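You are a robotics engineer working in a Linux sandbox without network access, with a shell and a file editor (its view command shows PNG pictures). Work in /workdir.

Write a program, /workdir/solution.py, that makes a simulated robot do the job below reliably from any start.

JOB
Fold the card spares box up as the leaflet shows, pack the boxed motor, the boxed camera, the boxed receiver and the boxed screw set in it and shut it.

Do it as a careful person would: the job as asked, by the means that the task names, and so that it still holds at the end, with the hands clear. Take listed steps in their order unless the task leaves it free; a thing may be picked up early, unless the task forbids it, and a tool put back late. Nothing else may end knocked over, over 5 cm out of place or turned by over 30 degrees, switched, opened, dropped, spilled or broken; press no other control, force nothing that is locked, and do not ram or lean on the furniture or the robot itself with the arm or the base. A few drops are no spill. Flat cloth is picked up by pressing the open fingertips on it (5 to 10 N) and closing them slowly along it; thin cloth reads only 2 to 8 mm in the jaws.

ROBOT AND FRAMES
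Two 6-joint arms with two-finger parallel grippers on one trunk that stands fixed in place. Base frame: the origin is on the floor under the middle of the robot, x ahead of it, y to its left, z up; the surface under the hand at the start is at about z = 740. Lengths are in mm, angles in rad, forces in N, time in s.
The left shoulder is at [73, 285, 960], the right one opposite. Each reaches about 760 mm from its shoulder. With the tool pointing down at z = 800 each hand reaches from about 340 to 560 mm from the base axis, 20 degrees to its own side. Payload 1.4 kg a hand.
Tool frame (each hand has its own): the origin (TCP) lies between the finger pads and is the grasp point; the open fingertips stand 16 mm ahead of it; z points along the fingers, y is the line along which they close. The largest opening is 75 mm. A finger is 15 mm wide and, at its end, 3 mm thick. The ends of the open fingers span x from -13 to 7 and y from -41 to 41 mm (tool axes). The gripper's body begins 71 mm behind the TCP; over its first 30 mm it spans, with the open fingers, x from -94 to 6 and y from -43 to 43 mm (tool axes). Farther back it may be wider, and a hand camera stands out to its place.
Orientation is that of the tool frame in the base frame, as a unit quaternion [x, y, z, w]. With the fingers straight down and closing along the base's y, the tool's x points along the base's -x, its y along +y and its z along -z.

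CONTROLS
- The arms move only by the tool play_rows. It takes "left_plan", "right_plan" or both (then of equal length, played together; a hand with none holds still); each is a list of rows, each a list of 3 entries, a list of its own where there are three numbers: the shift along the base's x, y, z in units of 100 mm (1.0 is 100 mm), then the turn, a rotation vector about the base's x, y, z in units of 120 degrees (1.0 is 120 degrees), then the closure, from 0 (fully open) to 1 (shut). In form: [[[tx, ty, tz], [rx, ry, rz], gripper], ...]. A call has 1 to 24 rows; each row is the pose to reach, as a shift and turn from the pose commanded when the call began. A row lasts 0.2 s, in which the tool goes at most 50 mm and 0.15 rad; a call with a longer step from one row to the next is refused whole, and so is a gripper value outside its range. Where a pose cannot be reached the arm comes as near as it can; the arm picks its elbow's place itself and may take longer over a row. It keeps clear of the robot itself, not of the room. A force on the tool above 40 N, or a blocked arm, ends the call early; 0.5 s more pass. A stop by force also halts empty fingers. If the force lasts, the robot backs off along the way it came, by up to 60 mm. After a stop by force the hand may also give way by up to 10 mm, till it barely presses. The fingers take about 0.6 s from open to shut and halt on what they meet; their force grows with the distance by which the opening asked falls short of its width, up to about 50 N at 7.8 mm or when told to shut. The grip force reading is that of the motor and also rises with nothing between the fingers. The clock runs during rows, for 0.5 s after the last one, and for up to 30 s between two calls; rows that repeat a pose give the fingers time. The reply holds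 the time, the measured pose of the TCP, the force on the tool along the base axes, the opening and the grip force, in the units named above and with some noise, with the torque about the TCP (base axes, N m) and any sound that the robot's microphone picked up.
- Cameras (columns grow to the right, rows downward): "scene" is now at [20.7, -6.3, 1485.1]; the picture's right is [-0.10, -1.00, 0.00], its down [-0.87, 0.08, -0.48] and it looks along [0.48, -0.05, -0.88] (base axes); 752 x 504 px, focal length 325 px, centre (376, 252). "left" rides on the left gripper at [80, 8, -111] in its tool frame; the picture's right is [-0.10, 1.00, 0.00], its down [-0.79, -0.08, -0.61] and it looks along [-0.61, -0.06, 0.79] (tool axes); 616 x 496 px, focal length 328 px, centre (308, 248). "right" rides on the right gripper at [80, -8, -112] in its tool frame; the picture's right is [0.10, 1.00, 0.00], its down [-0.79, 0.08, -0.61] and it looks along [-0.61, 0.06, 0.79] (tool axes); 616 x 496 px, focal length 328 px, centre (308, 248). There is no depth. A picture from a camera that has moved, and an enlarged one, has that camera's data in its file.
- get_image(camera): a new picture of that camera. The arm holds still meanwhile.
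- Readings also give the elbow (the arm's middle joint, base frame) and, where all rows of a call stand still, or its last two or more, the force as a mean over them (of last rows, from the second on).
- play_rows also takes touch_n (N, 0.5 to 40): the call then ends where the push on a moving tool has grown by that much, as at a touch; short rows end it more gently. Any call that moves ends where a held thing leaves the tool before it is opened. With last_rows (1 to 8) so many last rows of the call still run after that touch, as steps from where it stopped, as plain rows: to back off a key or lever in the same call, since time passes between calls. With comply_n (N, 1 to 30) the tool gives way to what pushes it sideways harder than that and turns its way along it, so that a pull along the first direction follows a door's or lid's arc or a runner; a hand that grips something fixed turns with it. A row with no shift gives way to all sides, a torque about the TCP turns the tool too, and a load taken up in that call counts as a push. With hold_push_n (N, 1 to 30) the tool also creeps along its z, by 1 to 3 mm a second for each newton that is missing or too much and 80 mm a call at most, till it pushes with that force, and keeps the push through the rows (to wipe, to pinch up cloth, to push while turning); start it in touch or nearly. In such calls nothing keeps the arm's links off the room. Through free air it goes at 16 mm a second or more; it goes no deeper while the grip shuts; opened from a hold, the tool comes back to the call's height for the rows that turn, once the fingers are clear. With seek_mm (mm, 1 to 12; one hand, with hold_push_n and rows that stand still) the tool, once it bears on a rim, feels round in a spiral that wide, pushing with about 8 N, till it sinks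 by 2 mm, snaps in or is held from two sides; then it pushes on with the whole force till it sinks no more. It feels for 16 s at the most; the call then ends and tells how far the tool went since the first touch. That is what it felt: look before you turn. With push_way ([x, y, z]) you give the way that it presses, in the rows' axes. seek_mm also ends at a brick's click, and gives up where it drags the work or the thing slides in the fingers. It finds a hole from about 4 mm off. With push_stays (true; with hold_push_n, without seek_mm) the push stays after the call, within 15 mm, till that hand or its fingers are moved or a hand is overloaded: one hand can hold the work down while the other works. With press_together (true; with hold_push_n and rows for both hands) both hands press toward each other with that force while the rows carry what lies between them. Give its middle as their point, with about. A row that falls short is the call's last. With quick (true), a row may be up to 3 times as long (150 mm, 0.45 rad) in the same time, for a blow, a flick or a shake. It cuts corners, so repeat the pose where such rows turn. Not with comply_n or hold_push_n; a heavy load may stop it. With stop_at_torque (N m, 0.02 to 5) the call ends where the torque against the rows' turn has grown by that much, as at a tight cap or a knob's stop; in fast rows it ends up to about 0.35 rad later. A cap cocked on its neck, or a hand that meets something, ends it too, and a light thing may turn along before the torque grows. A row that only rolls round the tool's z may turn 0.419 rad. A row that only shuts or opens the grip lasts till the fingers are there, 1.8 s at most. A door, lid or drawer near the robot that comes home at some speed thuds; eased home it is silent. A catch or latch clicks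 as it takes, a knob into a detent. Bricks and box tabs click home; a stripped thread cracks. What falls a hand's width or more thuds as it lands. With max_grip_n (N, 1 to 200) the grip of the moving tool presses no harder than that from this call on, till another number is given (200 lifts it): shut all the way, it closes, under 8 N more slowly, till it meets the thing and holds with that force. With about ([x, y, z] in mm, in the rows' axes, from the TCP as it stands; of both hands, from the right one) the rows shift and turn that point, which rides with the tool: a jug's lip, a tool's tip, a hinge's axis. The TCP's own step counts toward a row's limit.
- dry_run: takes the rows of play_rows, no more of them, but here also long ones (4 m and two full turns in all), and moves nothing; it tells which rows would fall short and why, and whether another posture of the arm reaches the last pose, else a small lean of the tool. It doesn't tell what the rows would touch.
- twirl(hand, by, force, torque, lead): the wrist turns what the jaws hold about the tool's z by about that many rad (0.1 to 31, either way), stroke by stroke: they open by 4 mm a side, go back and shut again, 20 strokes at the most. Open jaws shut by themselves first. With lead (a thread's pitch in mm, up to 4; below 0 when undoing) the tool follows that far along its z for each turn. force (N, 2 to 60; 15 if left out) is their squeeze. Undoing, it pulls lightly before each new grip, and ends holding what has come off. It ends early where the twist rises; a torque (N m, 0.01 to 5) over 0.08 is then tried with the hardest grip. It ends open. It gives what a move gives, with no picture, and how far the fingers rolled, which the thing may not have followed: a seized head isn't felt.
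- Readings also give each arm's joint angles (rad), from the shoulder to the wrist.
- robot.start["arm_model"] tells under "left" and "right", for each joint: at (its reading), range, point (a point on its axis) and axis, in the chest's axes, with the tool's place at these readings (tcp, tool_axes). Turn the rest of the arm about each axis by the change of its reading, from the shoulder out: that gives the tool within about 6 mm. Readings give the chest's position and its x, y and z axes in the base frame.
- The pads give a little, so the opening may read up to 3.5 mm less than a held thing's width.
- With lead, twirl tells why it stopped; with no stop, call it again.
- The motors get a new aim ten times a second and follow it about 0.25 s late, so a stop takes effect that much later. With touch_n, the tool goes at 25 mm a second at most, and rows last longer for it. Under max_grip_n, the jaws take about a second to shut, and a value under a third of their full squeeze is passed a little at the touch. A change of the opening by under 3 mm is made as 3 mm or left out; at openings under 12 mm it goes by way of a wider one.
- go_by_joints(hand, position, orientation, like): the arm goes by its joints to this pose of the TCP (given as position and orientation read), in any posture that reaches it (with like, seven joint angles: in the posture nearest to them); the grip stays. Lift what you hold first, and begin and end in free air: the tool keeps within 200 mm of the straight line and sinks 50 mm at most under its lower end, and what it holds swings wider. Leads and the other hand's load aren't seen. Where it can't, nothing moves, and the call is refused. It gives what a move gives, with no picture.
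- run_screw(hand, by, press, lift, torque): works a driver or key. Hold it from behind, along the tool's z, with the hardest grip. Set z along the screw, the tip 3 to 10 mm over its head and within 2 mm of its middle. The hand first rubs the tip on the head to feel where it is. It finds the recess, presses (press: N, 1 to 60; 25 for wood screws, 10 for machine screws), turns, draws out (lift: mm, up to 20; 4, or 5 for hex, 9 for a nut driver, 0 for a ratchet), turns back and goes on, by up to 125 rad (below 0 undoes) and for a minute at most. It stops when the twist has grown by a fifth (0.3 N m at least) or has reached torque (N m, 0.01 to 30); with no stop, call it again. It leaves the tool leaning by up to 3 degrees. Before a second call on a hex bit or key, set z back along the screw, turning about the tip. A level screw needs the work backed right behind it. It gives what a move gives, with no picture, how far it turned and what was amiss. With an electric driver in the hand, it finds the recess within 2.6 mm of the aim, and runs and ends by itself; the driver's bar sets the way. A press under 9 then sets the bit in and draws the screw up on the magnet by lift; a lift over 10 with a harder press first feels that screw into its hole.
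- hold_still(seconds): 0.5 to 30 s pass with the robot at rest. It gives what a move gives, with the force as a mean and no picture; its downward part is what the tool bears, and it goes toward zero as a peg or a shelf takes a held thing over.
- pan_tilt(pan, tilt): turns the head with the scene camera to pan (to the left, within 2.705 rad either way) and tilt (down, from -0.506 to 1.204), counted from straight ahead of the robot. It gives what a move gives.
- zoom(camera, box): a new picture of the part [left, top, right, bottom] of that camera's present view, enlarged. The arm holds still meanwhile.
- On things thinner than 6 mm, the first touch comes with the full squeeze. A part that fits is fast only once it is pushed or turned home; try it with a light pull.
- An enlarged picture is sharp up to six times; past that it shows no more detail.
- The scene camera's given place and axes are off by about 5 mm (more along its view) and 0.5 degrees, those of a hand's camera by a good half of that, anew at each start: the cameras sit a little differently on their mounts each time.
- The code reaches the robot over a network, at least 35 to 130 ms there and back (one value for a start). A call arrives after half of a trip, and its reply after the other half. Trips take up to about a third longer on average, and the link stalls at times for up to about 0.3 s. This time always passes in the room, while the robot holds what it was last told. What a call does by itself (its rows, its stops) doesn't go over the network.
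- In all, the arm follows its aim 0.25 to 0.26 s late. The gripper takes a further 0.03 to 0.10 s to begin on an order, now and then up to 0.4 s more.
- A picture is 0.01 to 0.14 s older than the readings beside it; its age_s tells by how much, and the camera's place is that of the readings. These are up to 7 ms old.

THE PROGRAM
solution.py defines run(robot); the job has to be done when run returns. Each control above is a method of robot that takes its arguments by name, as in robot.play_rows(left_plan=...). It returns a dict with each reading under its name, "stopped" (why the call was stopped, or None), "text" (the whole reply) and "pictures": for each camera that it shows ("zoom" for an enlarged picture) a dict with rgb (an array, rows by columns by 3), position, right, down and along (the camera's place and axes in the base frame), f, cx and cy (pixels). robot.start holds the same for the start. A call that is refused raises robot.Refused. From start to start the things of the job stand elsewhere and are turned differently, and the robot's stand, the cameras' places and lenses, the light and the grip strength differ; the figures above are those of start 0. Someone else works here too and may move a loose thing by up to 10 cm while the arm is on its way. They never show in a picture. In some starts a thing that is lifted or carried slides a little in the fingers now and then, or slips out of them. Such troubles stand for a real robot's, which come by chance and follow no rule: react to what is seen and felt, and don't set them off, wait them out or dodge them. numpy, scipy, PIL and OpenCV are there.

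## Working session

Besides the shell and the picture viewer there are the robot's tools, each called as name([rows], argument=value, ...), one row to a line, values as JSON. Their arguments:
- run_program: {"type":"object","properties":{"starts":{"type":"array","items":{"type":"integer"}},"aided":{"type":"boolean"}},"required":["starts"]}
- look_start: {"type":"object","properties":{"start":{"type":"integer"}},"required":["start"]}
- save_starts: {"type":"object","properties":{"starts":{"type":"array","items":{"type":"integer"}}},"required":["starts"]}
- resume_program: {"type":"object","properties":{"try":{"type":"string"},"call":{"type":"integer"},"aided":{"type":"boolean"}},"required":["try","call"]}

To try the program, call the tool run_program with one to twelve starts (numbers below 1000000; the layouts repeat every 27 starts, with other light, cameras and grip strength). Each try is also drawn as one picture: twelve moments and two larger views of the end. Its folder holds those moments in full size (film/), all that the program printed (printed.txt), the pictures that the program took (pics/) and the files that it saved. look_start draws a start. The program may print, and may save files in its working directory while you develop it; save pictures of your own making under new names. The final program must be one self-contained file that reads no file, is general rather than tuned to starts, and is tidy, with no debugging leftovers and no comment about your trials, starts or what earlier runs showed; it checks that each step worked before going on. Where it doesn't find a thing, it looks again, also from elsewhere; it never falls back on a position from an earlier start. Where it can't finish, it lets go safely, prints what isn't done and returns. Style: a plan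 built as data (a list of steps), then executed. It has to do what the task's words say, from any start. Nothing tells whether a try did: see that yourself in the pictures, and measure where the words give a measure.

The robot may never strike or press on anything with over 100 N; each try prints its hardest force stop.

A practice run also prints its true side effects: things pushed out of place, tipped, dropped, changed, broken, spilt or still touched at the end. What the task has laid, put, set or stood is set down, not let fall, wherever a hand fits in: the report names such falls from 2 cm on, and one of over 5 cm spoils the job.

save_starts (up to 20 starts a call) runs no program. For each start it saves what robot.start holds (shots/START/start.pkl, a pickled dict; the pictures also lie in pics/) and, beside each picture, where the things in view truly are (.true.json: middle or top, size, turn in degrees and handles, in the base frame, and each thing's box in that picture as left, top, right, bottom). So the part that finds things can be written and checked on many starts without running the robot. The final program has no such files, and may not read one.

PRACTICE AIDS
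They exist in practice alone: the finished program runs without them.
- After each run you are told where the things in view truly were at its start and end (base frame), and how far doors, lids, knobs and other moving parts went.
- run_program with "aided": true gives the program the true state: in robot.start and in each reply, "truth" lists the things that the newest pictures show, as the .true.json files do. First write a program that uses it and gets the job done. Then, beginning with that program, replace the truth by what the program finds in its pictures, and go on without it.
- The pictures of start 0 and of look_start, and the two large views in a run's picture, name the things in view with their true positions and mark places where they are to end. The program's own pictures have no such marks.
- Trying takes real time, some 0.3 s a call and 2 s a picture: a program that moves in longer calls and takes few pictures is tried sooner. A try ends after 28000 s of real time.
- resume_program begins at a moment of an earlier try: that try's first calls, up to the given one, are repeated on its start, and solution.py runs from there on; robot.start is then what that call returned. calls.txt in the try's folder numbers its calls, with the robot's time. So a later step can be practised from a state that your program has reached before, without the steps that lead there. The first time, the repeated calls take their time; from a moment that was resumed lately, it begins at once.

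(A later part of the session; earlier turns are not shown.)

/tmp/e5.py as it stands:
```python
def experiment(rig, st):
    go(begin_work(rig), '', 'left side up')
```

```bash
cd /workdir && cat src/20_arm.py src/70_plan.py src/45_work.py
```

```text
# ---------------------------------------------------------------- arms

HANDS = ("left", "right")
SIDE = {"left": 1.0, "right": -1.0}
OTHER = {"left": "right", "right": "left"}
JOINT_LOW = vec(-2.583, -1.536, 0.42, -1.536, 0.035, -2.059)
JOINT_HIGH = vec(3.019, 2.059, 3.054, 1.536, 3.107, 2.059)
TOOL_AT_ZERO = np.array([[0.0, 0, 1], [0, 1, 0], [-1, 0, 0]])
WRIST_TO_TCP = vec(44, 0, 166.3)
TCP_TO_TIP = vec(0, 0, 16)
FULL_OPENING = 75.0
JOINT_GIVE = 1e-3 / vec(80, 80, 80, 12, 12, 10)
MOST_GIVE = 122.0
WRIST_FLEX = vec(0, 0, 0, 0.11, 0.11, 0)
NO_PUSH = np.zeros(3)
BODY_FRONT = 147.0
HAND_BULK = np.array([(10, 45, -71), (10, -45, -71), (-85, 40, -71), (-85, -40, -71), (100, 0, -115)])
BALL = np.array([unit(np.subtract(corner, 1)) for corner in np.ndindex(3, 3, 3)])


def chain(hand, q):
    """TCP position and orientation, and each joint's point and axis."""
    s = -SIDE[hand]
    base = vec(60, 300 * SIDE[hand], 960)
    R0 = rz(s * q[0])
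    R1 = R0 @ ry(q[1])
    R2 = R1 @ ry(q[2] - np.pi / 2)
    R3 = R2 @ ry(q[3])
    R4 = R3 @ rz(-s * (q[4] - np.pi / 2))
    R = R4 @ rx(s * q[5]) @ TOOL_AT_ZERO
    shoulder = base + 20 * R0[:, 0]
    elbow = shoulder + 264 * R1[:, 2]
    forearm = elbow + R2 @ vec(245, 0, 60)
    wrist = forearm + 74 * R3[:, 0]
    points = np.array([base, shoulder, elbow, forearm, wrist, wrist])
    axes = np.array([s * Z, R0[:, 1], R0[:, 1], R0[:, 1], -s * R3[:, 2], s * R4[:, 0]])
    return wrist + R @ WRIST_TO_TCP, R, points, axes


def inverse(hand, p, R):
    """Joint angles for a TCP pose; beyond reach the elbow comes out straight."""
    s = -SIDE[hand]
    w = p - R @ WRIST_TO_TCP - vec(60, 300 * SIDE[hand], 960)
    yaw = np.arctan2(w[1], w[0])
    M = rz(-yaw) @ R @ TOOL_AT_ZERO.T
    pitch, swing = np.arctan2(-M[2, 0], M[0, 0]), np.arcsin(np.clip(M[1, 0], -1, 1))
    M = rz(-swing) @ ry(-pitch) @ M
    out, up = np.hypot(w[0], w[1]) - 20 - 74 * np.cos(pitch), w[2] + 74 * np.sin(pitch)
    a, b, d = 264.0, np.hypot(245, 60), np.hypot(out, up)
    q1 = np.arctan2(out, up) - np.arccos(np.clip((a * a + d * d - b * b) / (2 * a * d), -1, 1))
    q2 = np.pi - np.arccos(np.clip((a * a + b * b - d * d) / (2 * a * b), -1, 1)) + np.arctan2(60, 245)
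    return vec(s * yaw, q1, q2, pitch - q1 - q2 + np.pi / 2, np.pi / 2 - s * swing,
               s * np.arctan2(M[2, 1], M[1, 1]))


def slack(q):
    """How far the nearest joint is from its end, in rad."""
    return float(np.minimum(q - JOINT_LOW, JOINT_HIGH - q).min())


class Arm:
    """One arm: where its fingertips truly are, and how its joints trail their aim.

    error holds joint offsets (6), base turn (3) and shift (3), camera turn (3)
    and shift (3), and the wrist's droop under its own weight.
    """

    ERROR_MEAN = np.r_[np.zeros(18), rad(0.55)]
    ERROR_SPREAD = np.r_[rad([0.2, 0.5, 0.6, 5, 3, 3]), rad([0.7, 0.7, 1.0]), 25, 15, 6,
                         rad([0.3] * 3), 2.5, 2.5, 3, rad(0.15)]

    def __init__(self, hand, start):
        self.hand = hand
        self.base = vec(60, 300 * SIDE[hand], 900)
        self.error = self.ERROR_MEAN.copy()
        self.read(start)
        p, R = chain(hand, self.q)[:2]
        self.aim = (p, R)
        self.goal, self.strained, self.push = self.q.copy(), self.q.copy(), NO_PUSH
        self.opening = float(start[hand + "_width"])
        self.way, self.astray = np.zeros(6), False
        self.band = rad([0.35, 1.6, 0.85, 0.9, 0.9, 0.9])
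        self.bias = np.zeros(6)
        lens = Camera.of(start["pictures"][hand])
        self.mount = (R.T @ (lens.p - p), R.T @ lens.R)

    def read(self, reply):
        q = np.delete(np.array(reply[self.hand + "_joint angles"], float), 2)
        p, _, points, axes = chain(self.hand, q)
        jacobian = np.cross(axes, p - points).T
        miss = np.array(reply[self.hand + "_position"]) - p
        self.q = q + jacobian.T @ np.linalg.solve(jacobian @ jacobian.T + 1e4 * np.eye(3), miss)
        self.width, self.grip = float(reply[self.hand + "_width"]), float(reply[self.hand + "_finger_force"])
        self.force = np.array(reply[self.hand + "_force"], float)

    def offsets(self, q, error):
        _, R, points, axes = chain(self.hand, q)
        hand_mass = points[4] + 59 * R[:, 2]
        link_mass = (points[3] + points[4]) / 2
        droop = np.zeros(6)
        droop[3] = np.cross(hand_mass - points[3] + 0.45 * (link_mass - points[3]), -Z) @ axes[3]
        droop[4] = np.cross(hand_mass - points[4], -Z) @ axes[4]
        return error[:6] + error[18] * 0.00981 * droop

    def pose(self, q=None, error=None):
        """True pose of the point midway between the fingertips."""
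        q = self.q + WRIST_FLEX * (self.q - self.strained) if q is None else q
        error = self.error if error is None else error
        p, R = chain(self.hand, q + self.offsets(q, error))[:2]
        lean = expm(error[6:9])
        return self.base + lean @ (p + R @ TCP_TO_TIP - self.base) + error[9:12], lean @ R

    def joints(self, tip, R):
        """Joint readings at which the fingertips truly have this pose."""
        lean = expm(self.error[6:9]).T
        p = self.base + lean @ (tip - R @ TCP_TO_TIP - self.error[9:12] - self.base)
        q = inverse(self.hand, p, lean @ R)
        return q - self.offsets(q, self.error)

    def body_gap(self, tip, R):
        """How far ahead of the robot's own body the hand is at this pose, as the robot reckons it."""
        p, R = chain(self.hand, self.joints(tip, R))[:2]
        return (p + HAND_BULK @ R.T)[:, 0].min() - BODY_FRONT

    def lens(self, q=None, error=None):
        """True pose of the hand camera."""
        error = self.error if error is None else error
        tip, R = self.pose(q, error)
        return tip + R @ (self.mount[0] + error[15:18] - TCP_TO_TIP), R @ expm(error[12:15]) @ self.mount[1]

    def hulls(self):
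        """Clouds of points whose hulls cover the hand and the links."""
        tip, R = self.pose()
        _, _, points, axes = chain(self.hand, self.q + self.offsets(self.q, self.error))
        points = self.base + (points - self.base) @ expm(self.error[6:9]).T + self.error[9:12]
        shoulder, elbow, forearm, wrist = points[1:5]
        jaws = [(x, y * min(46, self.width / 2 + 4 + 0.26 * z), -z) for z, flare in ((0, 7), (54, 58), (72, 95), (112, 95))
                for x in (-flare, 8) for y in (-1, 1)]
        bulge = 62 * unit(np.cross(forearm - elbow, axes[1]))
        rods = [(tip + R @ vec(-44, 0, -100), wrist, 42), (tip + R @ vec(0, 0, -133), tip + R @ vec(85, 0, -131), 22),
                (wrist, wrist + 64 * SIDE[self.hand] * axes[4], 44), (wrist, forearm, 48), (forearm, elbow + bulge, 46),
                (elbow, shoulder, 58)]
        return [tip + np.array(jaws) @ R.T] + [np.r_[a + radius * BALL, b + radius * BALL] for a, b, radius in rods]

    def lead(self, q, push):
        """The aim that draws the joints to q against their friction, the fingertips pushing with that force."""
        self.goal, self.push = q, push
        p, R, points, axes = chain(self.hand, q)
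        levers = np.cross(axes, p + R @ TCP_TO_TIP - points)
        give = JOINT_GIVE * (1 + WRIST_FLEX) * (levers @ push)
        q = q + give * MOST_GIVE / max(MOST_GIVE, norm(give @ levers))
        self.way = np.clip(self.way + (q - self.strained) / rad(0.12), -1, 1)
        self.strained = q
        aim = np.clip(q + self.way * self.band + self.bias, JOINT_LOW - 0.05 * np.eye(6)[2] + 0.02, JOINT_HIGH - 0.02)
        return chain(self.hand, aim)[:2]

    def row(self, p, R, opening):
        """The row that takes the aim to this pose."""
        return [((p - self.aim[0]) / 100).tolist(), (logm(R @ self.aim[1].T) / rad(120)).tolist(),
                float(np.clip(1 - opening / FULL_OPENING, 0, 1))]

    def halt(self):
        """A call was stopped, and the robot has taken the measured pose for its aim."""
        self.aim, self.way, self.push = chain(self.hand, self.q)[:2], np.zeros(6), NO_PUSH
        self.goal = self.strained = self.q.copy()
        self.astray = True

    def learn(self):
        """After a move through free air, adapt to what each joint fell short by."""
        short = np.clip(self.goal - self.q, -rad(1), rad(1)) * (np.abs(self.way) > 0.99)
        self.band = np.clip(self.band + 0.2 * short * self.way, rad(0.1), rad(2.5))
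        self.bias += 0.15 * short


class Rig:
    """Both arms and the cameras, in true coordinates."""

    def __init__(self, robot):
        self.robot = robot
        self.arm = {hand: Arm(hand, robot.start) for hand in HANDS}
        self.scene = Camera.of(robot.start["pictures"]["scene"])
        self.heard = []

    def note(self, reply):
        for arm in self.arm.values():
            arm.read(reply)
        self.heard += re.findall(r"\w+", reply.get("heard") or "")
        return reply

    def send(self, rows, **options):
        """Play rows of (joint angles, opening, push) for one or both hands."""
        aims = {hand: [(*self.arm[hand].lead(q, push), opening, push) for q, opening, push in rows[hand]]
                for hand in rows}
        last = {hand: (*self.arm[hand].aim, self.arm[hand].opening, NO_PUSH) for hand in rows}
        aims = subdivide(last, aims, 49.0, 0.148)
        played, total, misses = 0, len(next(iter(aims.values()))), 0
        while played < total:
            count = min(24, total - played)
            plans = {hand + "_plan": [self.arm[hand].row(*aim[:3]) for aim in aims[hand][played:played + count]]
                     for hand in rows}
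            reply = self.note(self.robot.play_rows(**plans, **options))
            short = re.search(r"(\w+) hand out of reach.*?row (\d+)", reply["text"])
            played += int(short.group(2)) if short else count
            for hand in rows:
                *self.arm[hand].aim, self.arm[hand].opening = aims[hand][played - 1][:3]
            if short:
                self.arm[short.group(1)].astray, misses = True, misses + 1
            if reply["stopped"] or misses > 8:
                for arm in self.arm.values():
                    arm.halt()
                raise Stopped(reply["stopped"] or "a pose was out of reach")

    def wait(self, seconds):
        self.note(self.robot.hold_still(seconds=seconds))

    def recover_aim(self, hand):
        """Rows count from the robot's aim; where that is in doubt, set it outright."""
        arm = self.arm[hand]
        try:
            self.note(self.robot.go_by_joints(hand=hand, position=arm.aim[0].tolist(), like=np.insert(arm.q, 2, 0).tolist(),
                                              orientation=Rotation.from_matrix(arm.aim[1]).as_quat().tolist()))
            arm.astray = False
        except self.robot.Refused:
            pass

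    def goal(self, hand):
        arm = self.arm[hand]
        return (*arm.pose(arm.goal), arm.opening, arm.push)

    def move(self, paths, speed=150.0, rest=0, **options):
        """Lead the fingertips through (point, orientation, opening, push); None keeps the value before."""
        dense = subdivide({hand: self.goal(hand) for hand in paths}, paths, speed * 0.2, min(0.11, speed / 500))
        rows = {hand: [(self.arm[hand].joints(p, R), *more) for p, R, *more in dense[hand]] for hand in paths}
        self.send({hand: r + r[-1:] * rest for hand, r in rows.items()}, **options)

    def travel(self, goals, speed=200.0):
        """Go straight to poses in free air, turning each wrist the way its joints allow."""
        paths = {}
        for hand, (p, R, opening, *_) in goals.items():
            arm = self.arm[hand]
            p0, q0, q1 = self.goal(hand)[0], arm.goal, arm.joints(p, R)
            paths[hand] = [(p0 + t * (p - p0), arm.pose(q0 + t * (q1 - q0))[1], opening)
                           for t in (0.2, 0.4, 0.6, 0.8, 0.94, 0.985, 1)]
        self.move(paths, speed)
        for hand, (p, *_) in goals.items():
            if not self.arm[hand].astray:
                self.arm[hand].learn()
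            elif p[2] > TABLE + 150:
                self.recover_aim(hand)

    def look(self, hand):
        """A picture of a hand camera, with that camera's true pose."""
        picture = self.robot.get_image(camera=hand)["pictures"][hand]
        return Camera.of(picture).placed(*self.arm[hand].lens())

    def turn_head(self, pan):
        self.note(self.robot.pan_tilt(pan=pan, tilt=1.08))
        self.scene = Camera.of(self.robot.get_image(camera="scene")["pictures"]["scene"])

    def overview(self, points):
        """An enlarged picture of the scene camera that holds these points."""
        height, width = self.scene.rgb.shape[:2]
        pixels = self.scene.project(np.reshape(points, (-1, 3)))
        size = vec(width, height)
        half = size * min(0.5, max(np.max(np.ptp(pixels, axis=0) / size) / 2, 1 / 12))
        middle = np.clip((pixels.min(0) + pixels.max(0)) / 2, half, size - half)
        box = [int(round(v)) for v in np.r_[middle - half, middle + half]]
        picture = self.robot.zoom(camera="scene", box=box)["pictures"]["zoom"]
        return Camera.of(picture).placed(self.scene.p, self.scene.R)


def subdivide(start, paths, shift, turn):
    """Fill in equally long lists of poses so that no step exceeds shift and turn."""
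    dense = {hand: [] for hand in paths}
    for poses in zip(*paths.values()):
        end = {hand: tuple(old if new is None else new for new, old in zip((*pose, NO_PUSH), start[hand]))
               for hand, pose in zip(paths, poses)}
        steps = {hand: (end[hand][0] - start[hand][0], logm(end[hand][1] @ start[hand][1].T),
                        end[hand][3] - start[hand][3]) for hand in paths}
        count = max(1, *(int(np.ceil(max(norm(d) / shift, norm(w) / turn, norm(f) / shift)))
                         for d, w, f in steps.values()))
        for hand, (d, w, f) in steps.items():
            p, R, opening, push = start[hand]
            dense[hand] += [(p + t * d, expm(t * w) @ R, opening + t * (end[hand][2] - opening), push + t * f)
                            for t in np.arange(1, count + 1) / count]
        start = end
    return dense




# ---------------------------------------------------------------- the plan

def places(tray):
    """Where each part of the job is done: the box's middle and its heading."""
    ahead, near, side = tray.middle[0] + 50, tray.middle[0] - 92, tray.left_rim()

    def fixed(x, y, heading):
        return vec(x, y), rad(heading)

    def turned(x, y, turn):
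        """The heading counts from the left arm's line of reach."""
        return vec(x, y), np.arctan2(y - 300, x - 60) + rad(turn)

    return {
        "flat": fixed(np.clip(ahead, 360, 395), side + 168, -8),
        "one side up": turned(np.clip(ahead, 365, 395), max(side + 218, 135), 15),
        "folding": fixed(388, side + 150, -8),
        "first raise": fixed(max(near, 368), side + 137, -4),
        "tuck": turned(max(near, 325), side + 155, 85),
        "right wing": turned(max(near, 352), 248, -2),
        "left wing": turned(max(near, 350), max(side + 180, 135), 24),
        "second raise": fixed(max(near, 355), side + 145, -8),
        "packing": fixed(max(near, 340), side + 145, -15),
        "shutting": turned(max(near, 365), side + 160, 35),
        "middle": turned(max(near, 345), side + 240, 15),
    }


# A check tells by how much (mm or degrees) the work is better than a step has to leave it.

def finished(thing):
    return lambda work: 0 if thing in work.finished else -np.inf


def lies_at(place):
    return lambda work: nearness(work.box, *work.place(place))


def folded(panel, least):
    return lambda work: work.box.folds[panel] - least


def upright(work):
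    return min(work.box.folds[hand + " side"] for hand in HANDS) - 80


def packed(name):
    """A part that fell into the box is taken up again and set down, if the fingers can get at it."""
    def check(work):
        return min(room(work.box, work.parts[name]), 0 if name in work.finished else -1) if work.sight([name]) else -np.inf
    return check


def shut(work):
    return lid_angle(work) - 172


def lid_straight(work):
    return 0 if lid_angle(work) > AJAR else 18 - work.box.folds["lid"]


# A step whose check gives spare or more beforehand is left out; mending lists what comes before a new try of it.
Step = namedtuple("Step", "name action arguments check spare mending", defaults=(np.inf, ()))
TRIES, LEEWAY = 3, 6.0

LID_FLAPS = [
    Step("fold the tuck in", fold_flap, ("tuck", (-12, 30, 17), (58, 20, -40, -1), 25, 108, 1, 62, "middle"), folded("tuck", 45), 0),
    Step("fold the right wing in", fold_flap, ("right wing", (-58, 56, 36), (22, 20, 20, 1), 50, 150, 2, 88), folded("right wing", 81), 0),
    Step("fold the left wing in", fold_flap, ("left wing", (-40, 38, 17), (0, 20, -28, -1), 50, 150, 2, 88), folded("left wing", 81), 0),
    Step("stand the lid up again", raise_lid, ("second raise", 13, 93.2, "packing"), folded("back wall", 30), 0),
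]

PLAN = [
    Step("find the blank and the tray", survey, (), finished("survey")),
    Step("lay the blank straight", lay_blank, (), lies_at("flat"), 0),
    Step("fold the left side up", fold_side, ("left side", (20, 20, -28, -1), "one side up"), folded("left side", 72)),
    Step("fold the right side up", fold_side, ("right side", (0, 22, 33, 1), "folding"), folded("right side", 72)),
    Step("fold the left front ear in", fold_ear, ("left", "front"), folded("left front ear", 58)),
    Step("fold the right front ear in", fold_ear, ("right", "front"), folded("right front ear", 58)),
    Step("fold the left back ear in", fold_ear, ("left", "back"), folded("left back ear", 58)),
    Step("fold the right back ear in", fold_ear, ("right", "back"), folded("right back ear", 58)),
    Step("set the box back in place", set_back, ("right side", (0, 22, 33, 1), "folding"), lies_at("folding"), 0),
    Step("raise the front wall", raise_front, (), folded("front wall", 35)),
    Step("set the sides upright", straighten_sides, (), upright),
    Step("roll the inner wall over", roll_front, (), finished("click")),
    Step("firm the left back ear", firm_ear, ("left",), folded("left back ear", 81), 7),
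    Step("firm the right back ear", firm_ear, ("right",), folded("right back ear", 81), 7),
    Step("raise the back wall and lid", raise_lid, ("first raise", 18, 129.8), folded("back wall", 30)),
    *LID_FLAPS,
    *[Step("pack the " + name, pack, (name,), packed(name)) for name in PARTS],
    Step("shut the lid", shut_lid, (), shut, mending=[Step("lay the lid back", lay_lid_back, (), lid_straight, 0), *LID_FLAPS]),
    Step("press the front wall home", press_home, (), shut),
]


def retreat(rig):
    """Open both hands where they are, draw them back and park them."""
    for _ in range(3):
        try:
            for hand in HANDS:
                pose = rig.goal(hand)
                if pose[0][2] < TABLE + 200:
                    if 1 < rig.arm[hand].width < 60 and rig.arm[hand].grip > 8:
                        pose = (*pose[:2], min(FULL_OPENING, rig.arm[hand].width + 22))
                    rig.move({hand: [pose[:3]] * 3 + [drawn_back(pose, 30), lifted(drawn_back(pose, 30), 60)]}, 60, max_grip_n=200)
            park(rig)
            return
        except Stopped:
            pass


def attempt(work, step):
    """Try a step once and look at the outcome; its check's result."""
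    try:
        step.action(work, *step.arguments)
        park(work.rig)
    except (Failed, work.rig.robot.Refused) as trouble:
        print("%s: %s" % (step.name, trouble))
        dbg("FAILED", step.name, trouble)
        retreat(work.rig)
    try:
        if work.box:
            work.look()
        return step.check(work)
    except Failed as trouble:
        print("%s: %s" % (step.name, trouble))
        return -np.inf


def execute(work, plan):
    """Do the steps in order, each again while its check fails; returns those that are not done."""
    for index, step in enumerate(plan):
        if step.spare < np.inf and step.check(work) >= step.spare:
            continue
        for count in range(TRIES):
            if count:
                execute(work, step.mending)
            work.mark(step.name + " %d" % count)
            result = attempt(work, step)
            if result >= 0:
                break
        if result < -LEEWAY:
            return plan[index:]
    return []


def run(robot):
    left = execute(Work(robot), PLAN)
    print("Not done: " + "; ".join(step.name for step in left) if left else "The box is folded, packed and shut.")


# ---------------------------------------------------------------- keeping track

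class Work:
    """What is known of the things of the job, and the looks that keep it up to date.

    box is what the last move should have left, seen what the last look found.
    """

    def __init__(self, robot):
        self.rig = Rig(robot)
        self.box = self.seen = self.tray = self.grasp = None
        self.slip, self.parts, self.finished = np.zeros(3), {}, set()

    def place(self, name):
        return places(self.tray)[name]

    def view(self, points, margin):
        """These points and so much around them in a new scene picture, without what the robot hides."""
        camera = self.rig.overview([points + vec(x, y, 0) for x in (-margin, margin) for y in (-margin, margin)])
        return View(camera, points, margin, [PLATE, *(hull for arm in self.rig.arm.values() for hull in arm.hulls())])

    def hand_view(self, points, margin):
        return View(self.rig.look("right"), points, margin, self.rig.arm["right"].hulls()[:1])

    def look(self, held=False):
        """Find the box and its folds: where they are expected, else all around."""
        known = {**(LOCKED if "click" in self.finished else {}), **(EARS_IN if "closing" in self.finished else {})}
        fixed = list(known) + ([] if held else ["pitch"])
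        guesses = [Box(box.middle, box.heading, {**box.folds, **known}, box.pitch * held) for box in (self.box, self.seen)]
        others = SPRUNG if "closing" in self.finished else []

        def near(guess):
            view = self.view(np.vstack([box_corners(box.moved(guess.middle, guess.heading))[0] for box in guesses]), 40)
            starts = [guess] + [Box(guess.middle, guess.heading, {**guess.folds, **folds}, guess.pitch) for folds in others]
            fits = [Fit(view, start, fixed).solve() for start in starts]
            return min(fits, key=lambda fit: fit.cost(fit.x, 2) - 40 * (fit is fits[0]))

        fit = near(guesses[0])
        for guess in guesses:
            if fit.match() < 0.5:
                rough = Fit(self.view(box_corners(guess)[0], 140), guess, fixed)
                rough.shift(range(-45, 46, 5), 136, 8)
                fit = max(fit, near(rough.box()), key=Fit.match)
        self.match = fit.match()
        if fit.match() < 0.25:
            raise Failed("the box is not to be seen")
        self.box = self.seen = fit.box()

    def sight(self, names, view=None):
        """Look for parts on and about the tray and in the box; tells whether the first of them was seen."""
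        around = [self.tray.at(u, v, 0) for u in (-120, 120) for v in (-120, 120)]
        colours = Colours(view or self.view(np.array(around + [self.box.at(u, 70, 0) for u in (-40, 40)]), 60))
        found = []
        for name in names:
            score, part = colours.part(PARTS[name], self.parts.get(name))
            self.score = score
            if score > (0.75 if view else 0.96):
                self.parts[name] = part
                found.append(name)
        return names[0] in found

    def still_there(self, name):
        """Whether the right hand's camera sees a part where it is thought to be."""
        last = self.parts[name]
        _, part = Colours(self.hand_view(last.corners(), 100)).part(PARTS[name], last)
        return norm(part.middle - last.middle) < 12
```

```bash
cd /workdir && cat dev/x.py dev/p.py dev/e5.py dev/e6.py; sed -n 1,140p src/50_fold.py
```

```text
SMOKE = False; SEE = False
def truth_pose(T, n):
    b = T['card spares box']; hd = rad(b['yaw'] + 90)
    for k in ('front wall', 'back wall'):
        if k in T and T[k]['n'] == n:
            a = T[k]['axis']; h = np.arctan2(a[1], a[0]) + np.pi / 2; h += np.pi * np.round((hd - h) / np.pi); hd = (hd + 2 * h) / 3; break
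    return vec(*b['centre'][:2]), hd
def tname(k): return k.replace('lid wing', 'wing').replace('lid flap', 'tuck').replace('lid tuck', 'tuck')
ABBR = {k: {'inner wall': 'in', 'wall top': 'top', 'front wall': 'F', 'back wall': 'B', 'left side': 'L', 'right side': 'R', 'lid': 'lid', 'tuck': 'tk'}.get(k) or ''.join(w[0] for w in k.split()) for k in FLAPS}
class Dev(Work):
    """logs the estimate against the truth"""
    def __init__(s, rig, st):
        s.rig = rig; s.box = s.seen = s.tray = s.grasp = s.off = None; s.slip, s.parts, s.finished = np.zeros(3), {}, set()
        s.turn = 0.; s.pivot = vec(364, 94); s.step = ''
        if st:
            s.box = s.seen = Box(st['middle'], st['angle'], {k: st['folds'][k] for k in FLAPS}, st.get('pitch', 0.))
            for k in ('grasp', 'turn', 'pivot', 'off', 'slip', 'finished'):
                if k in st: setattr(s, k, st[k])
            if 'finished' not in st and s.box.folds['wall top'] > 65: s.finished.add('click')
            s.parts = {k: Part(*v) for k, v in st.get('parts', {}).items()}
            s.tray = Tray(st['tray'], st['tray_heading'])
    def mine(s, p): return s.pivot + s.off + rz(s.turn)[:2, :2] @ (vec(*p[:2]) - s.pivot)
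    def mark(s, tag):
        s.step = tag
        if s.box and s.tray: mark(s.rig, tag, middle=s.box.middle, angle=s.box.heading, folds=s.box.folds, pitch=s.box.pitch, off=s.off, grasp=s.grasp, turn=s.turn, pivot=s.pivot, tray=s.tray.middle, tray_heading=s.tray.heading, slip=s.slip, finished=s.finished, parts={k: tuple(v) for k, v in s.parts.items()})
    def loc(s, h):
        p, R = s.rig.arm[h].pose(); b = s.box; z = b.R.T @ R[:, 2]
        return '%s %s l%.0f,%.0f o%.1f F%s' % (h[0].upper(), np.round(b.R.T @ (p - b.at(0, 0, 0))).astype(int), deg(np.arctan2(-z[0], -z[2])), deg(np.arctan2(-z[1], -z[2])), s.rig.arm[h].width, np.round(b.R.T @ s.rig.arm[h].force).astype(int))
    def note(s, tag): SPY.expected = s.box; SPY.tag = tag; SPY.step = s.step
    def see(s, tag=''):
        if SMOKE: return
        hands = ' '.join(s.loc(h) for h in HANDS if s.rig.arm[h].pose()[0][2] < 960)
        if SEE is True or SEE and any(k in s.step for k in SEE):
            s.note(tag); s.rig.overview([box_corners(s.box)[0] + d for d in (vec(30, 30, 0), vec(-30, -30, 0))]); SPY.show('  ' + tag); _OUT[-1] += ' | ' + hands
        else: dbg('    .', SPY.n, tag, hands)
    def still_there(s, name):
        if SMOKE: return True
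        s.note('peek ' + name); ok = Work.still_there(s, name)
        if not ok: dbg('   MOVED?', name, 'true shift', s.mine(SPY.T[name]['centre']) - s.parts[name].middle if s.off is not None else '')
        return ok
    def look(s, held=False):
        if SMOKE: s.seen = s.box; return
        if s.off is None and 'card spares box' in SPY.T:
            s.pivot, hd = truth_pose(SPY.T, SPY.T['card spares box']['n']); s.off = s.box.middle - s.pivot; s.turn = s.box.heading - hd; t = SPY.T['order tray']
            dbg('blank', s.box.middle, float(deg(s.box.heading)), 'off', s.off, float(deg(s.turn)), 'tray', s.tray.middle, s.tray.middle - s.mine(t['centre']))
        s.note('held' if held else 'look'); n0 = len(SPY.cams); s.match = 0.
        try: Work.look(s, held)
        finally:
            T = SPY.T; b = s.box; true = None; line = ''
            if s.off is not None:
                t = T['card spares box']; m, hd = truth_pose(T, SPY.n); hd += s.turn
                fresh = {tname(k): t['now'] for k, t in T.items() if 'now' in t and t['n'] == SPY.n}
                pitch = deg(np.arcsin(np.clip((t['centre'][2] - 741.3) / 78, -1, 1))); pitch = max(pitch, 0) if t['tilt'] > 1 and held else 0
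                true = Box(s.mine(m) + 78 * (1 - np.cos(rad(pitch))) * vec(np.cos(hd), np.sin(hd)), hd, {**b.folds, **fresh}, pitch)
                SPY.cams[n0]['truth'] = (true.middle, true.heading, true.folds, true.pitch, set(fresh))
                e = b.numbers() - true.numbers(); line = 'err %.0f,%.0f,%.1f ' % tuple(e[:3]) + ('p%.0f/%.0f ' % (b.pitch, true.pitch)) * held
            dbg(SPY.n, 'HELD' if held else 'LOOK', '%d,%d,%d' % tuple(b.numbers()[:3]), 'm%.2f' % s.match + '*' * (len(SPY.cams) - n0 - 1), line +
                ' '.join('%s=%.0f' % (ABBR[k], (true or b).folds[k]) + ('(%.0f!)' % b.folds[k] if true and abs(true.folds[k] - b.folds[k]) > (12 if k in FRONT[1:] else 5) else '') for k in FLAPS))
    def sight(s, names, view=None):
        if SMOKE:
            for k in names:
                t = SMOKE.T[k]; l, w, h = PARTS[k].size
                if k not in s.finished: s.parts[k] = Part(vec(*t['centre'][:2]), rad(t['yaw'] + 90), (w, l, h))
            return True
        s.note('sight'); ok = Work.sight(s, names, view); k = names[0]; line = ''
        if ok:
            p = s.parts[k]; line = 'uv %s hd %.0f size %s' % ((p.middle - s.box.middle) @ s.box.R[:2, :2], deg(p.heading - s.box.heading), p.size)
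            if s.off is not None and k in SPY.T: t = SPY.T[k]; line += ' err %s %.0f z %d tilt %d' % (p.middle - s.mine(t['centre']), (deg(p.heading - s.turn) - t['yaw'] + 45) % 90 - 45, t['centre'][2], t['tilt'])
        dbg('   sight', k, ok, '%.2f' % s.score * (len(names) == 1), line)
        return ok
def part(first='', last=None):
    names = [s.name for s in PLAN]; a = [i for i, n in enumerate(names) if first in n][0]; b = [i for i, n in enumerate(names) if last in n][0] if last else 99
    return PLAN[a:b + 1]
def go(w, first='', last=None, tries=3):
    global TRIES; TRIES = tries; plan = part(first, last)
    if SMOKE: plan = [s._replace(check=lambda w: 0, spare=np.inf) for s in plan]
    left = execute(w, plan); dbg('LEFT', [s.name for s in left[:1]]); w.mark('end'); return not left
SEE = True
def experiment(rig, st):
    w = Dev(rig, st); name = TAG[:-2]
    if TAG == 'low': tuck_in(w); park(rig); w.look()
    else: go(w, name, name, 1)
def experiment(rig, st):
    import os
    w = Dev(rig, st); go(w, 'find', 'find'); w.box = Box(*w.place(os.environ.get('P', 'packing')), {**w.box.folds, **LOCKED, 'back wall': 43, 'tuck': 56, 'left wing': 88, 'right wing': 88, 'left back ear': 90, 'right back ear': 90})
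    go(w, os.environ['A'], os.environ['B'])


# ---------------------------------------------------------------- basic moves

SAFE_HEIGHT = TABLE + 120
FINGER_EDGE = 6.0


def contact(point, R, offset, opening, push=NO_PUSH):
    """The pose that brings the spot at offset (tool axes, from between the fingertips) to point."""
    return point - R @ np.array(offset, float), R, opening, np.array(push, float)


def lifted(pose, height):
    return pose[0] + height * Z, pose[1], pose[2]


def drawn_back(pose, distance):
    return pose[0] - distance * pose[1][:, 2], pose[1], pose[2]


def pushing(pose, push):
    return pose[0], pose[1], pose[2], np.array(push, float)


def reaching_lean(arm, point):
    """By how many degrees a hand has to lean toward its shoulder to reach so far."""
    return float(np.clip((norm((arm.base - point)[:2]) - 440) / 5.2, 0, 45))


def standing(arm, point, side=None, lean=0.0, camera=None):
    """Fingers down, the hand leaning by lean degrees toward side, and toward its shoulder as far as the reach asks.

    The camera faces the shoulder, or as nearly the given way as the wrist allows.
    """
    home = (arm.base - point) * vec(1, 1, 0)
    slope = np.tan(rad(lean)) * unit(home if side is None else side)
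    slope = slope + unit(home) * max(0.0, np.tan(rad(reaching_lean(arm, point))) - slope @ unit(home))
    turn = 0.0 if camera is None else np.arctan2(np.cross(home, camera)[2], home @ camera)
    return frame(-Z - slope, rz(np.clip(turn, -rad(98), rad(98))) @ home)


def approach(rig, goals, height=SAFE_HEIGHT):
    """Go up, across, and down to poses in free air."""
    rig.move({hand: [lifted(rig.goal(hand), max(0.0, height - rig.goal(hand)[0][2]))] for hand in goals}, 120)
    rig.travel({hand: lifted(pose, max(0.0, height - pose[0][2])) for hand, pose in goals.items()})
    rig.travel(goals)


def press_down(rig, poses, force):
    approach(rig, {hand: lifted(pose, 20) for hand, pose in poses.items()})
    rig.move({hand: [pose] + [pushing(lifted(pose, -3), -share * force * Z) for share in np.linspace(0, 1, 8)]
              for hand, pose in poses.items()}, 30)


def let_up(rig, hands, height=30.0):
    poses = {hand: rig.goal(hand) for hand in hands}
    rig.move({hand: [pose[:3], drawn_back(lifted(pose, height / 2), height / 2)] for hand, pose in poses.items()}, 50)


def check_grip(rig, hand, thing, least=1.0, most=6.0):
    if not least <= rig.arm[hand].width <= most:
        raise Failed("the %s hand did not get hold of the %s" % (hand, thing))


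def hold_pose(box, hand, u, v, lean=22.0, turn=0.0):
    """Both open fingertips on the card, one behind the other, the hand leaning to its own side."""
    s = SIDE[hand]
    R = box.R @ rz(s * rad(turn)) @ rx(-s * rad(lean)) @ frame(-Z, s * Y)
    return contact(box.at(u, v, CARD), R, (FINGER_EDGE, 0, 0), FULL_OPENING)


def turned_about(pose, pivot, turn):
    return pivot + expm(turn) @ (pose[0] - pivot), expm(turn) @ pose[1], *pose[2:]


# ---------------------------------------------------------------- folding

def lay_blank(work):
    """Take the flat blank between two fingertips, by its side edges, and slide it to its place."""
    rig, way = work.rig, way_to(work.box, *work.place("flat"))

    def merit(u):
        spot = way[0].at(u, -142, 0)
        return min(work.tray.gap(spot), 32) - 0.1 * abs(spot[0] - 400)

    along = max(range(-60, 61, 15), key=merit)

    def fingers(*stages):
        """Each stage is the blank's place, the tips' gap to its edges, their height, their squeeze and their press."""
        paths = {}
        for hand, s in SIDE.items():
            lean = 1.3 * max(reaching_lean(rig.arm[hand], box.at(along, 150 * s, 0)) for box in way)
            R = ry(-rad(lean)) @ rx(s * rad(4)) @ frame(-Z, -X)
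            paths[hand] = [contact(box.at(along, s * (145 + gap), height), box.R @ R, (FINGER_EDGE * min(1, lean / 5), 0, 0), 0.0,
                                   box.R @ vec(0, -s * squeeze, -down)) for box, gap, height, squeeze, down in stages]
        return paths

    approach(rig, {hand: poses[0][:3] for hand, poses in fingers((way[0], 10, 15, 0, 0)).items()})
    rig.move(fingers((way[0], 10, -2, 0, 0), (way[0], 10, -2, 0, 2.5), (way[0], 0, -2, 1.5, 3.5), (way[0], 0, -2, 5, 3.5)), 25, rest=1)
    work.see("edges")
    dbg("span", norm(rig.arm["left"].pose()[0] - rig.arm["right"].pose()[0]))
    if norm(rig.arm["left"].pose()[0] - rig.arm["right"].pose()[0]) < 280:
        raise Failed("the fingertips did not catch the blank's edges")
    rig.move(fingers(*[(box, 0, 3, 5, 0) for box in way]), 45, rest=2)
    work.see("there")
    rig.move(fingers((way[-1], 0, 0, 4, 0.5), (way[-1], 0, 0, 0, 0.5), (way[-1], 5, 2, 0, 0), (way[-1], 6, 45, 0, 0)), 40)
    work.box = way[-1]


def prise_sides(work):
    """Get the left fingers under the left side, then bend both sides far enough that they stay off the table."""
    rig, box = work.rig, work.box
    first, second = (FINGER_EDGE, -39, 0), (FINGER_EDGE, 39, 0)

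    def fingers(point, offset, lean, yaw=0, roll=0, push=(0, 0, 0)):
        R = box.R @ rz(rad(yaw)) @ ry(rad(roll)) @ rx(-rad(lean)) @ frame(-Z, -Y)
        return contact(box.at(*point), R, offset, FULL_OPENING, box.R @ vec(*push))

    press_down(rig, {"right": hold_pose(box, "right", 27, -115, 26)}, 24)
    approach(rig, {"left": fingers((60, 150, 15), first, -10, -8)})
    push = (0, -6, 0)
    rig.move({"left": [
        fingers((60, 149, 0), first, -10, -8),
        fingers((60, 149, 0), first, -10, -8, 0, (0, 0, -2)),
        fingers((60, 142, 0), first, -10, -8, 0, (0, -2, -2)),
        fingers((60, 142, 0), first, -10, -8, 0, (0, -6, -2)),
        fingers((60, 142, 21), first, -10, -8, 0, push),
        fingers((60, 142, 21), first, -10, -8, -12, push),
        fingers((60, 142, 21), first, -10, 0, -12, push),
        fingers((-18, 142, 5), second, -10, 5, -12, push),
        fingers((-18, 141, 22), (FINGER_EDGE, 39, -17), 0, 5, 0, (0, -4, 0)),
        fingers((-18, 141, 22), (FINGER_EDGE, 39, -17), 25, 0, 0, (0, -3, 0))]}, 20)

    def arc(angle, force):
        a = rad(angle)
        point = (60, -96.5 + 238.6 * np.cos(a), 238.6 * np.sin(a))
        return fingers(point, (FINGER_EDGE, -39, -min(30, 2 * angle + 8)), np.interp(angle, (6, 18, 30, 68), (25, 35, 35, 15)),
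                       -0.25 * (angle - 6), 0, (0, -force * np.sin(a) - np.interp(angle, (6, 20), (2, 0.5)), force * np.cos(a)))
```

```bash
cd /workdir && ls runs | tail -30; cat dev/b.sh; ls keep/069
```

```text
062_start3
062_start34
062_start4
062_start5
062_start9
063_start5
064_start5
065_start5
066_start5
067_start5
068_start13
068_start15
068_start16
068_start17
068_start19
068_start20
068_start21
068_start22
068_start24
068_start6
069_start10
069_start13
069_start16
069_start19
069_start20
069_start21
069_start22
069_start25
069_start26
069_start9
#!/bin/bash
# b.sh EXP.py [RUN TAG]...
cd /workdir; e=$1; shift
{ cat src/*.py dev/dbg.py
python3 - "$@" <<'P'
import pickle,zlib,base64,glob,sys
A=[a for a in sys.argv[1:] if a]; S=[]
for run,tag in zip(A[::2],A[1::2]):
    r=(glob.glob('runs/'+run) or sorted(glob.glob('runs/%s*'%run)))[-1]; s=dict(pickle.load(open(r+'/log.pkl','rb'))['states'][tag],tag=tag)
    S.append(base64.b64encode(zlib.compress(pickle.dumps(s))).decode()); print('resume',r[5:],s['n'],file=sys.stderr)
print('STATES = %r; STATE = STATES[0] if STATES else None'%S)
P
cat $e; } > solution.py
python3 -c "import solution"
069_start10
069_start13
069_start16
069_start19
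069_start20
069_start21
069_start22
069_start25
069_start26
069_start9
```

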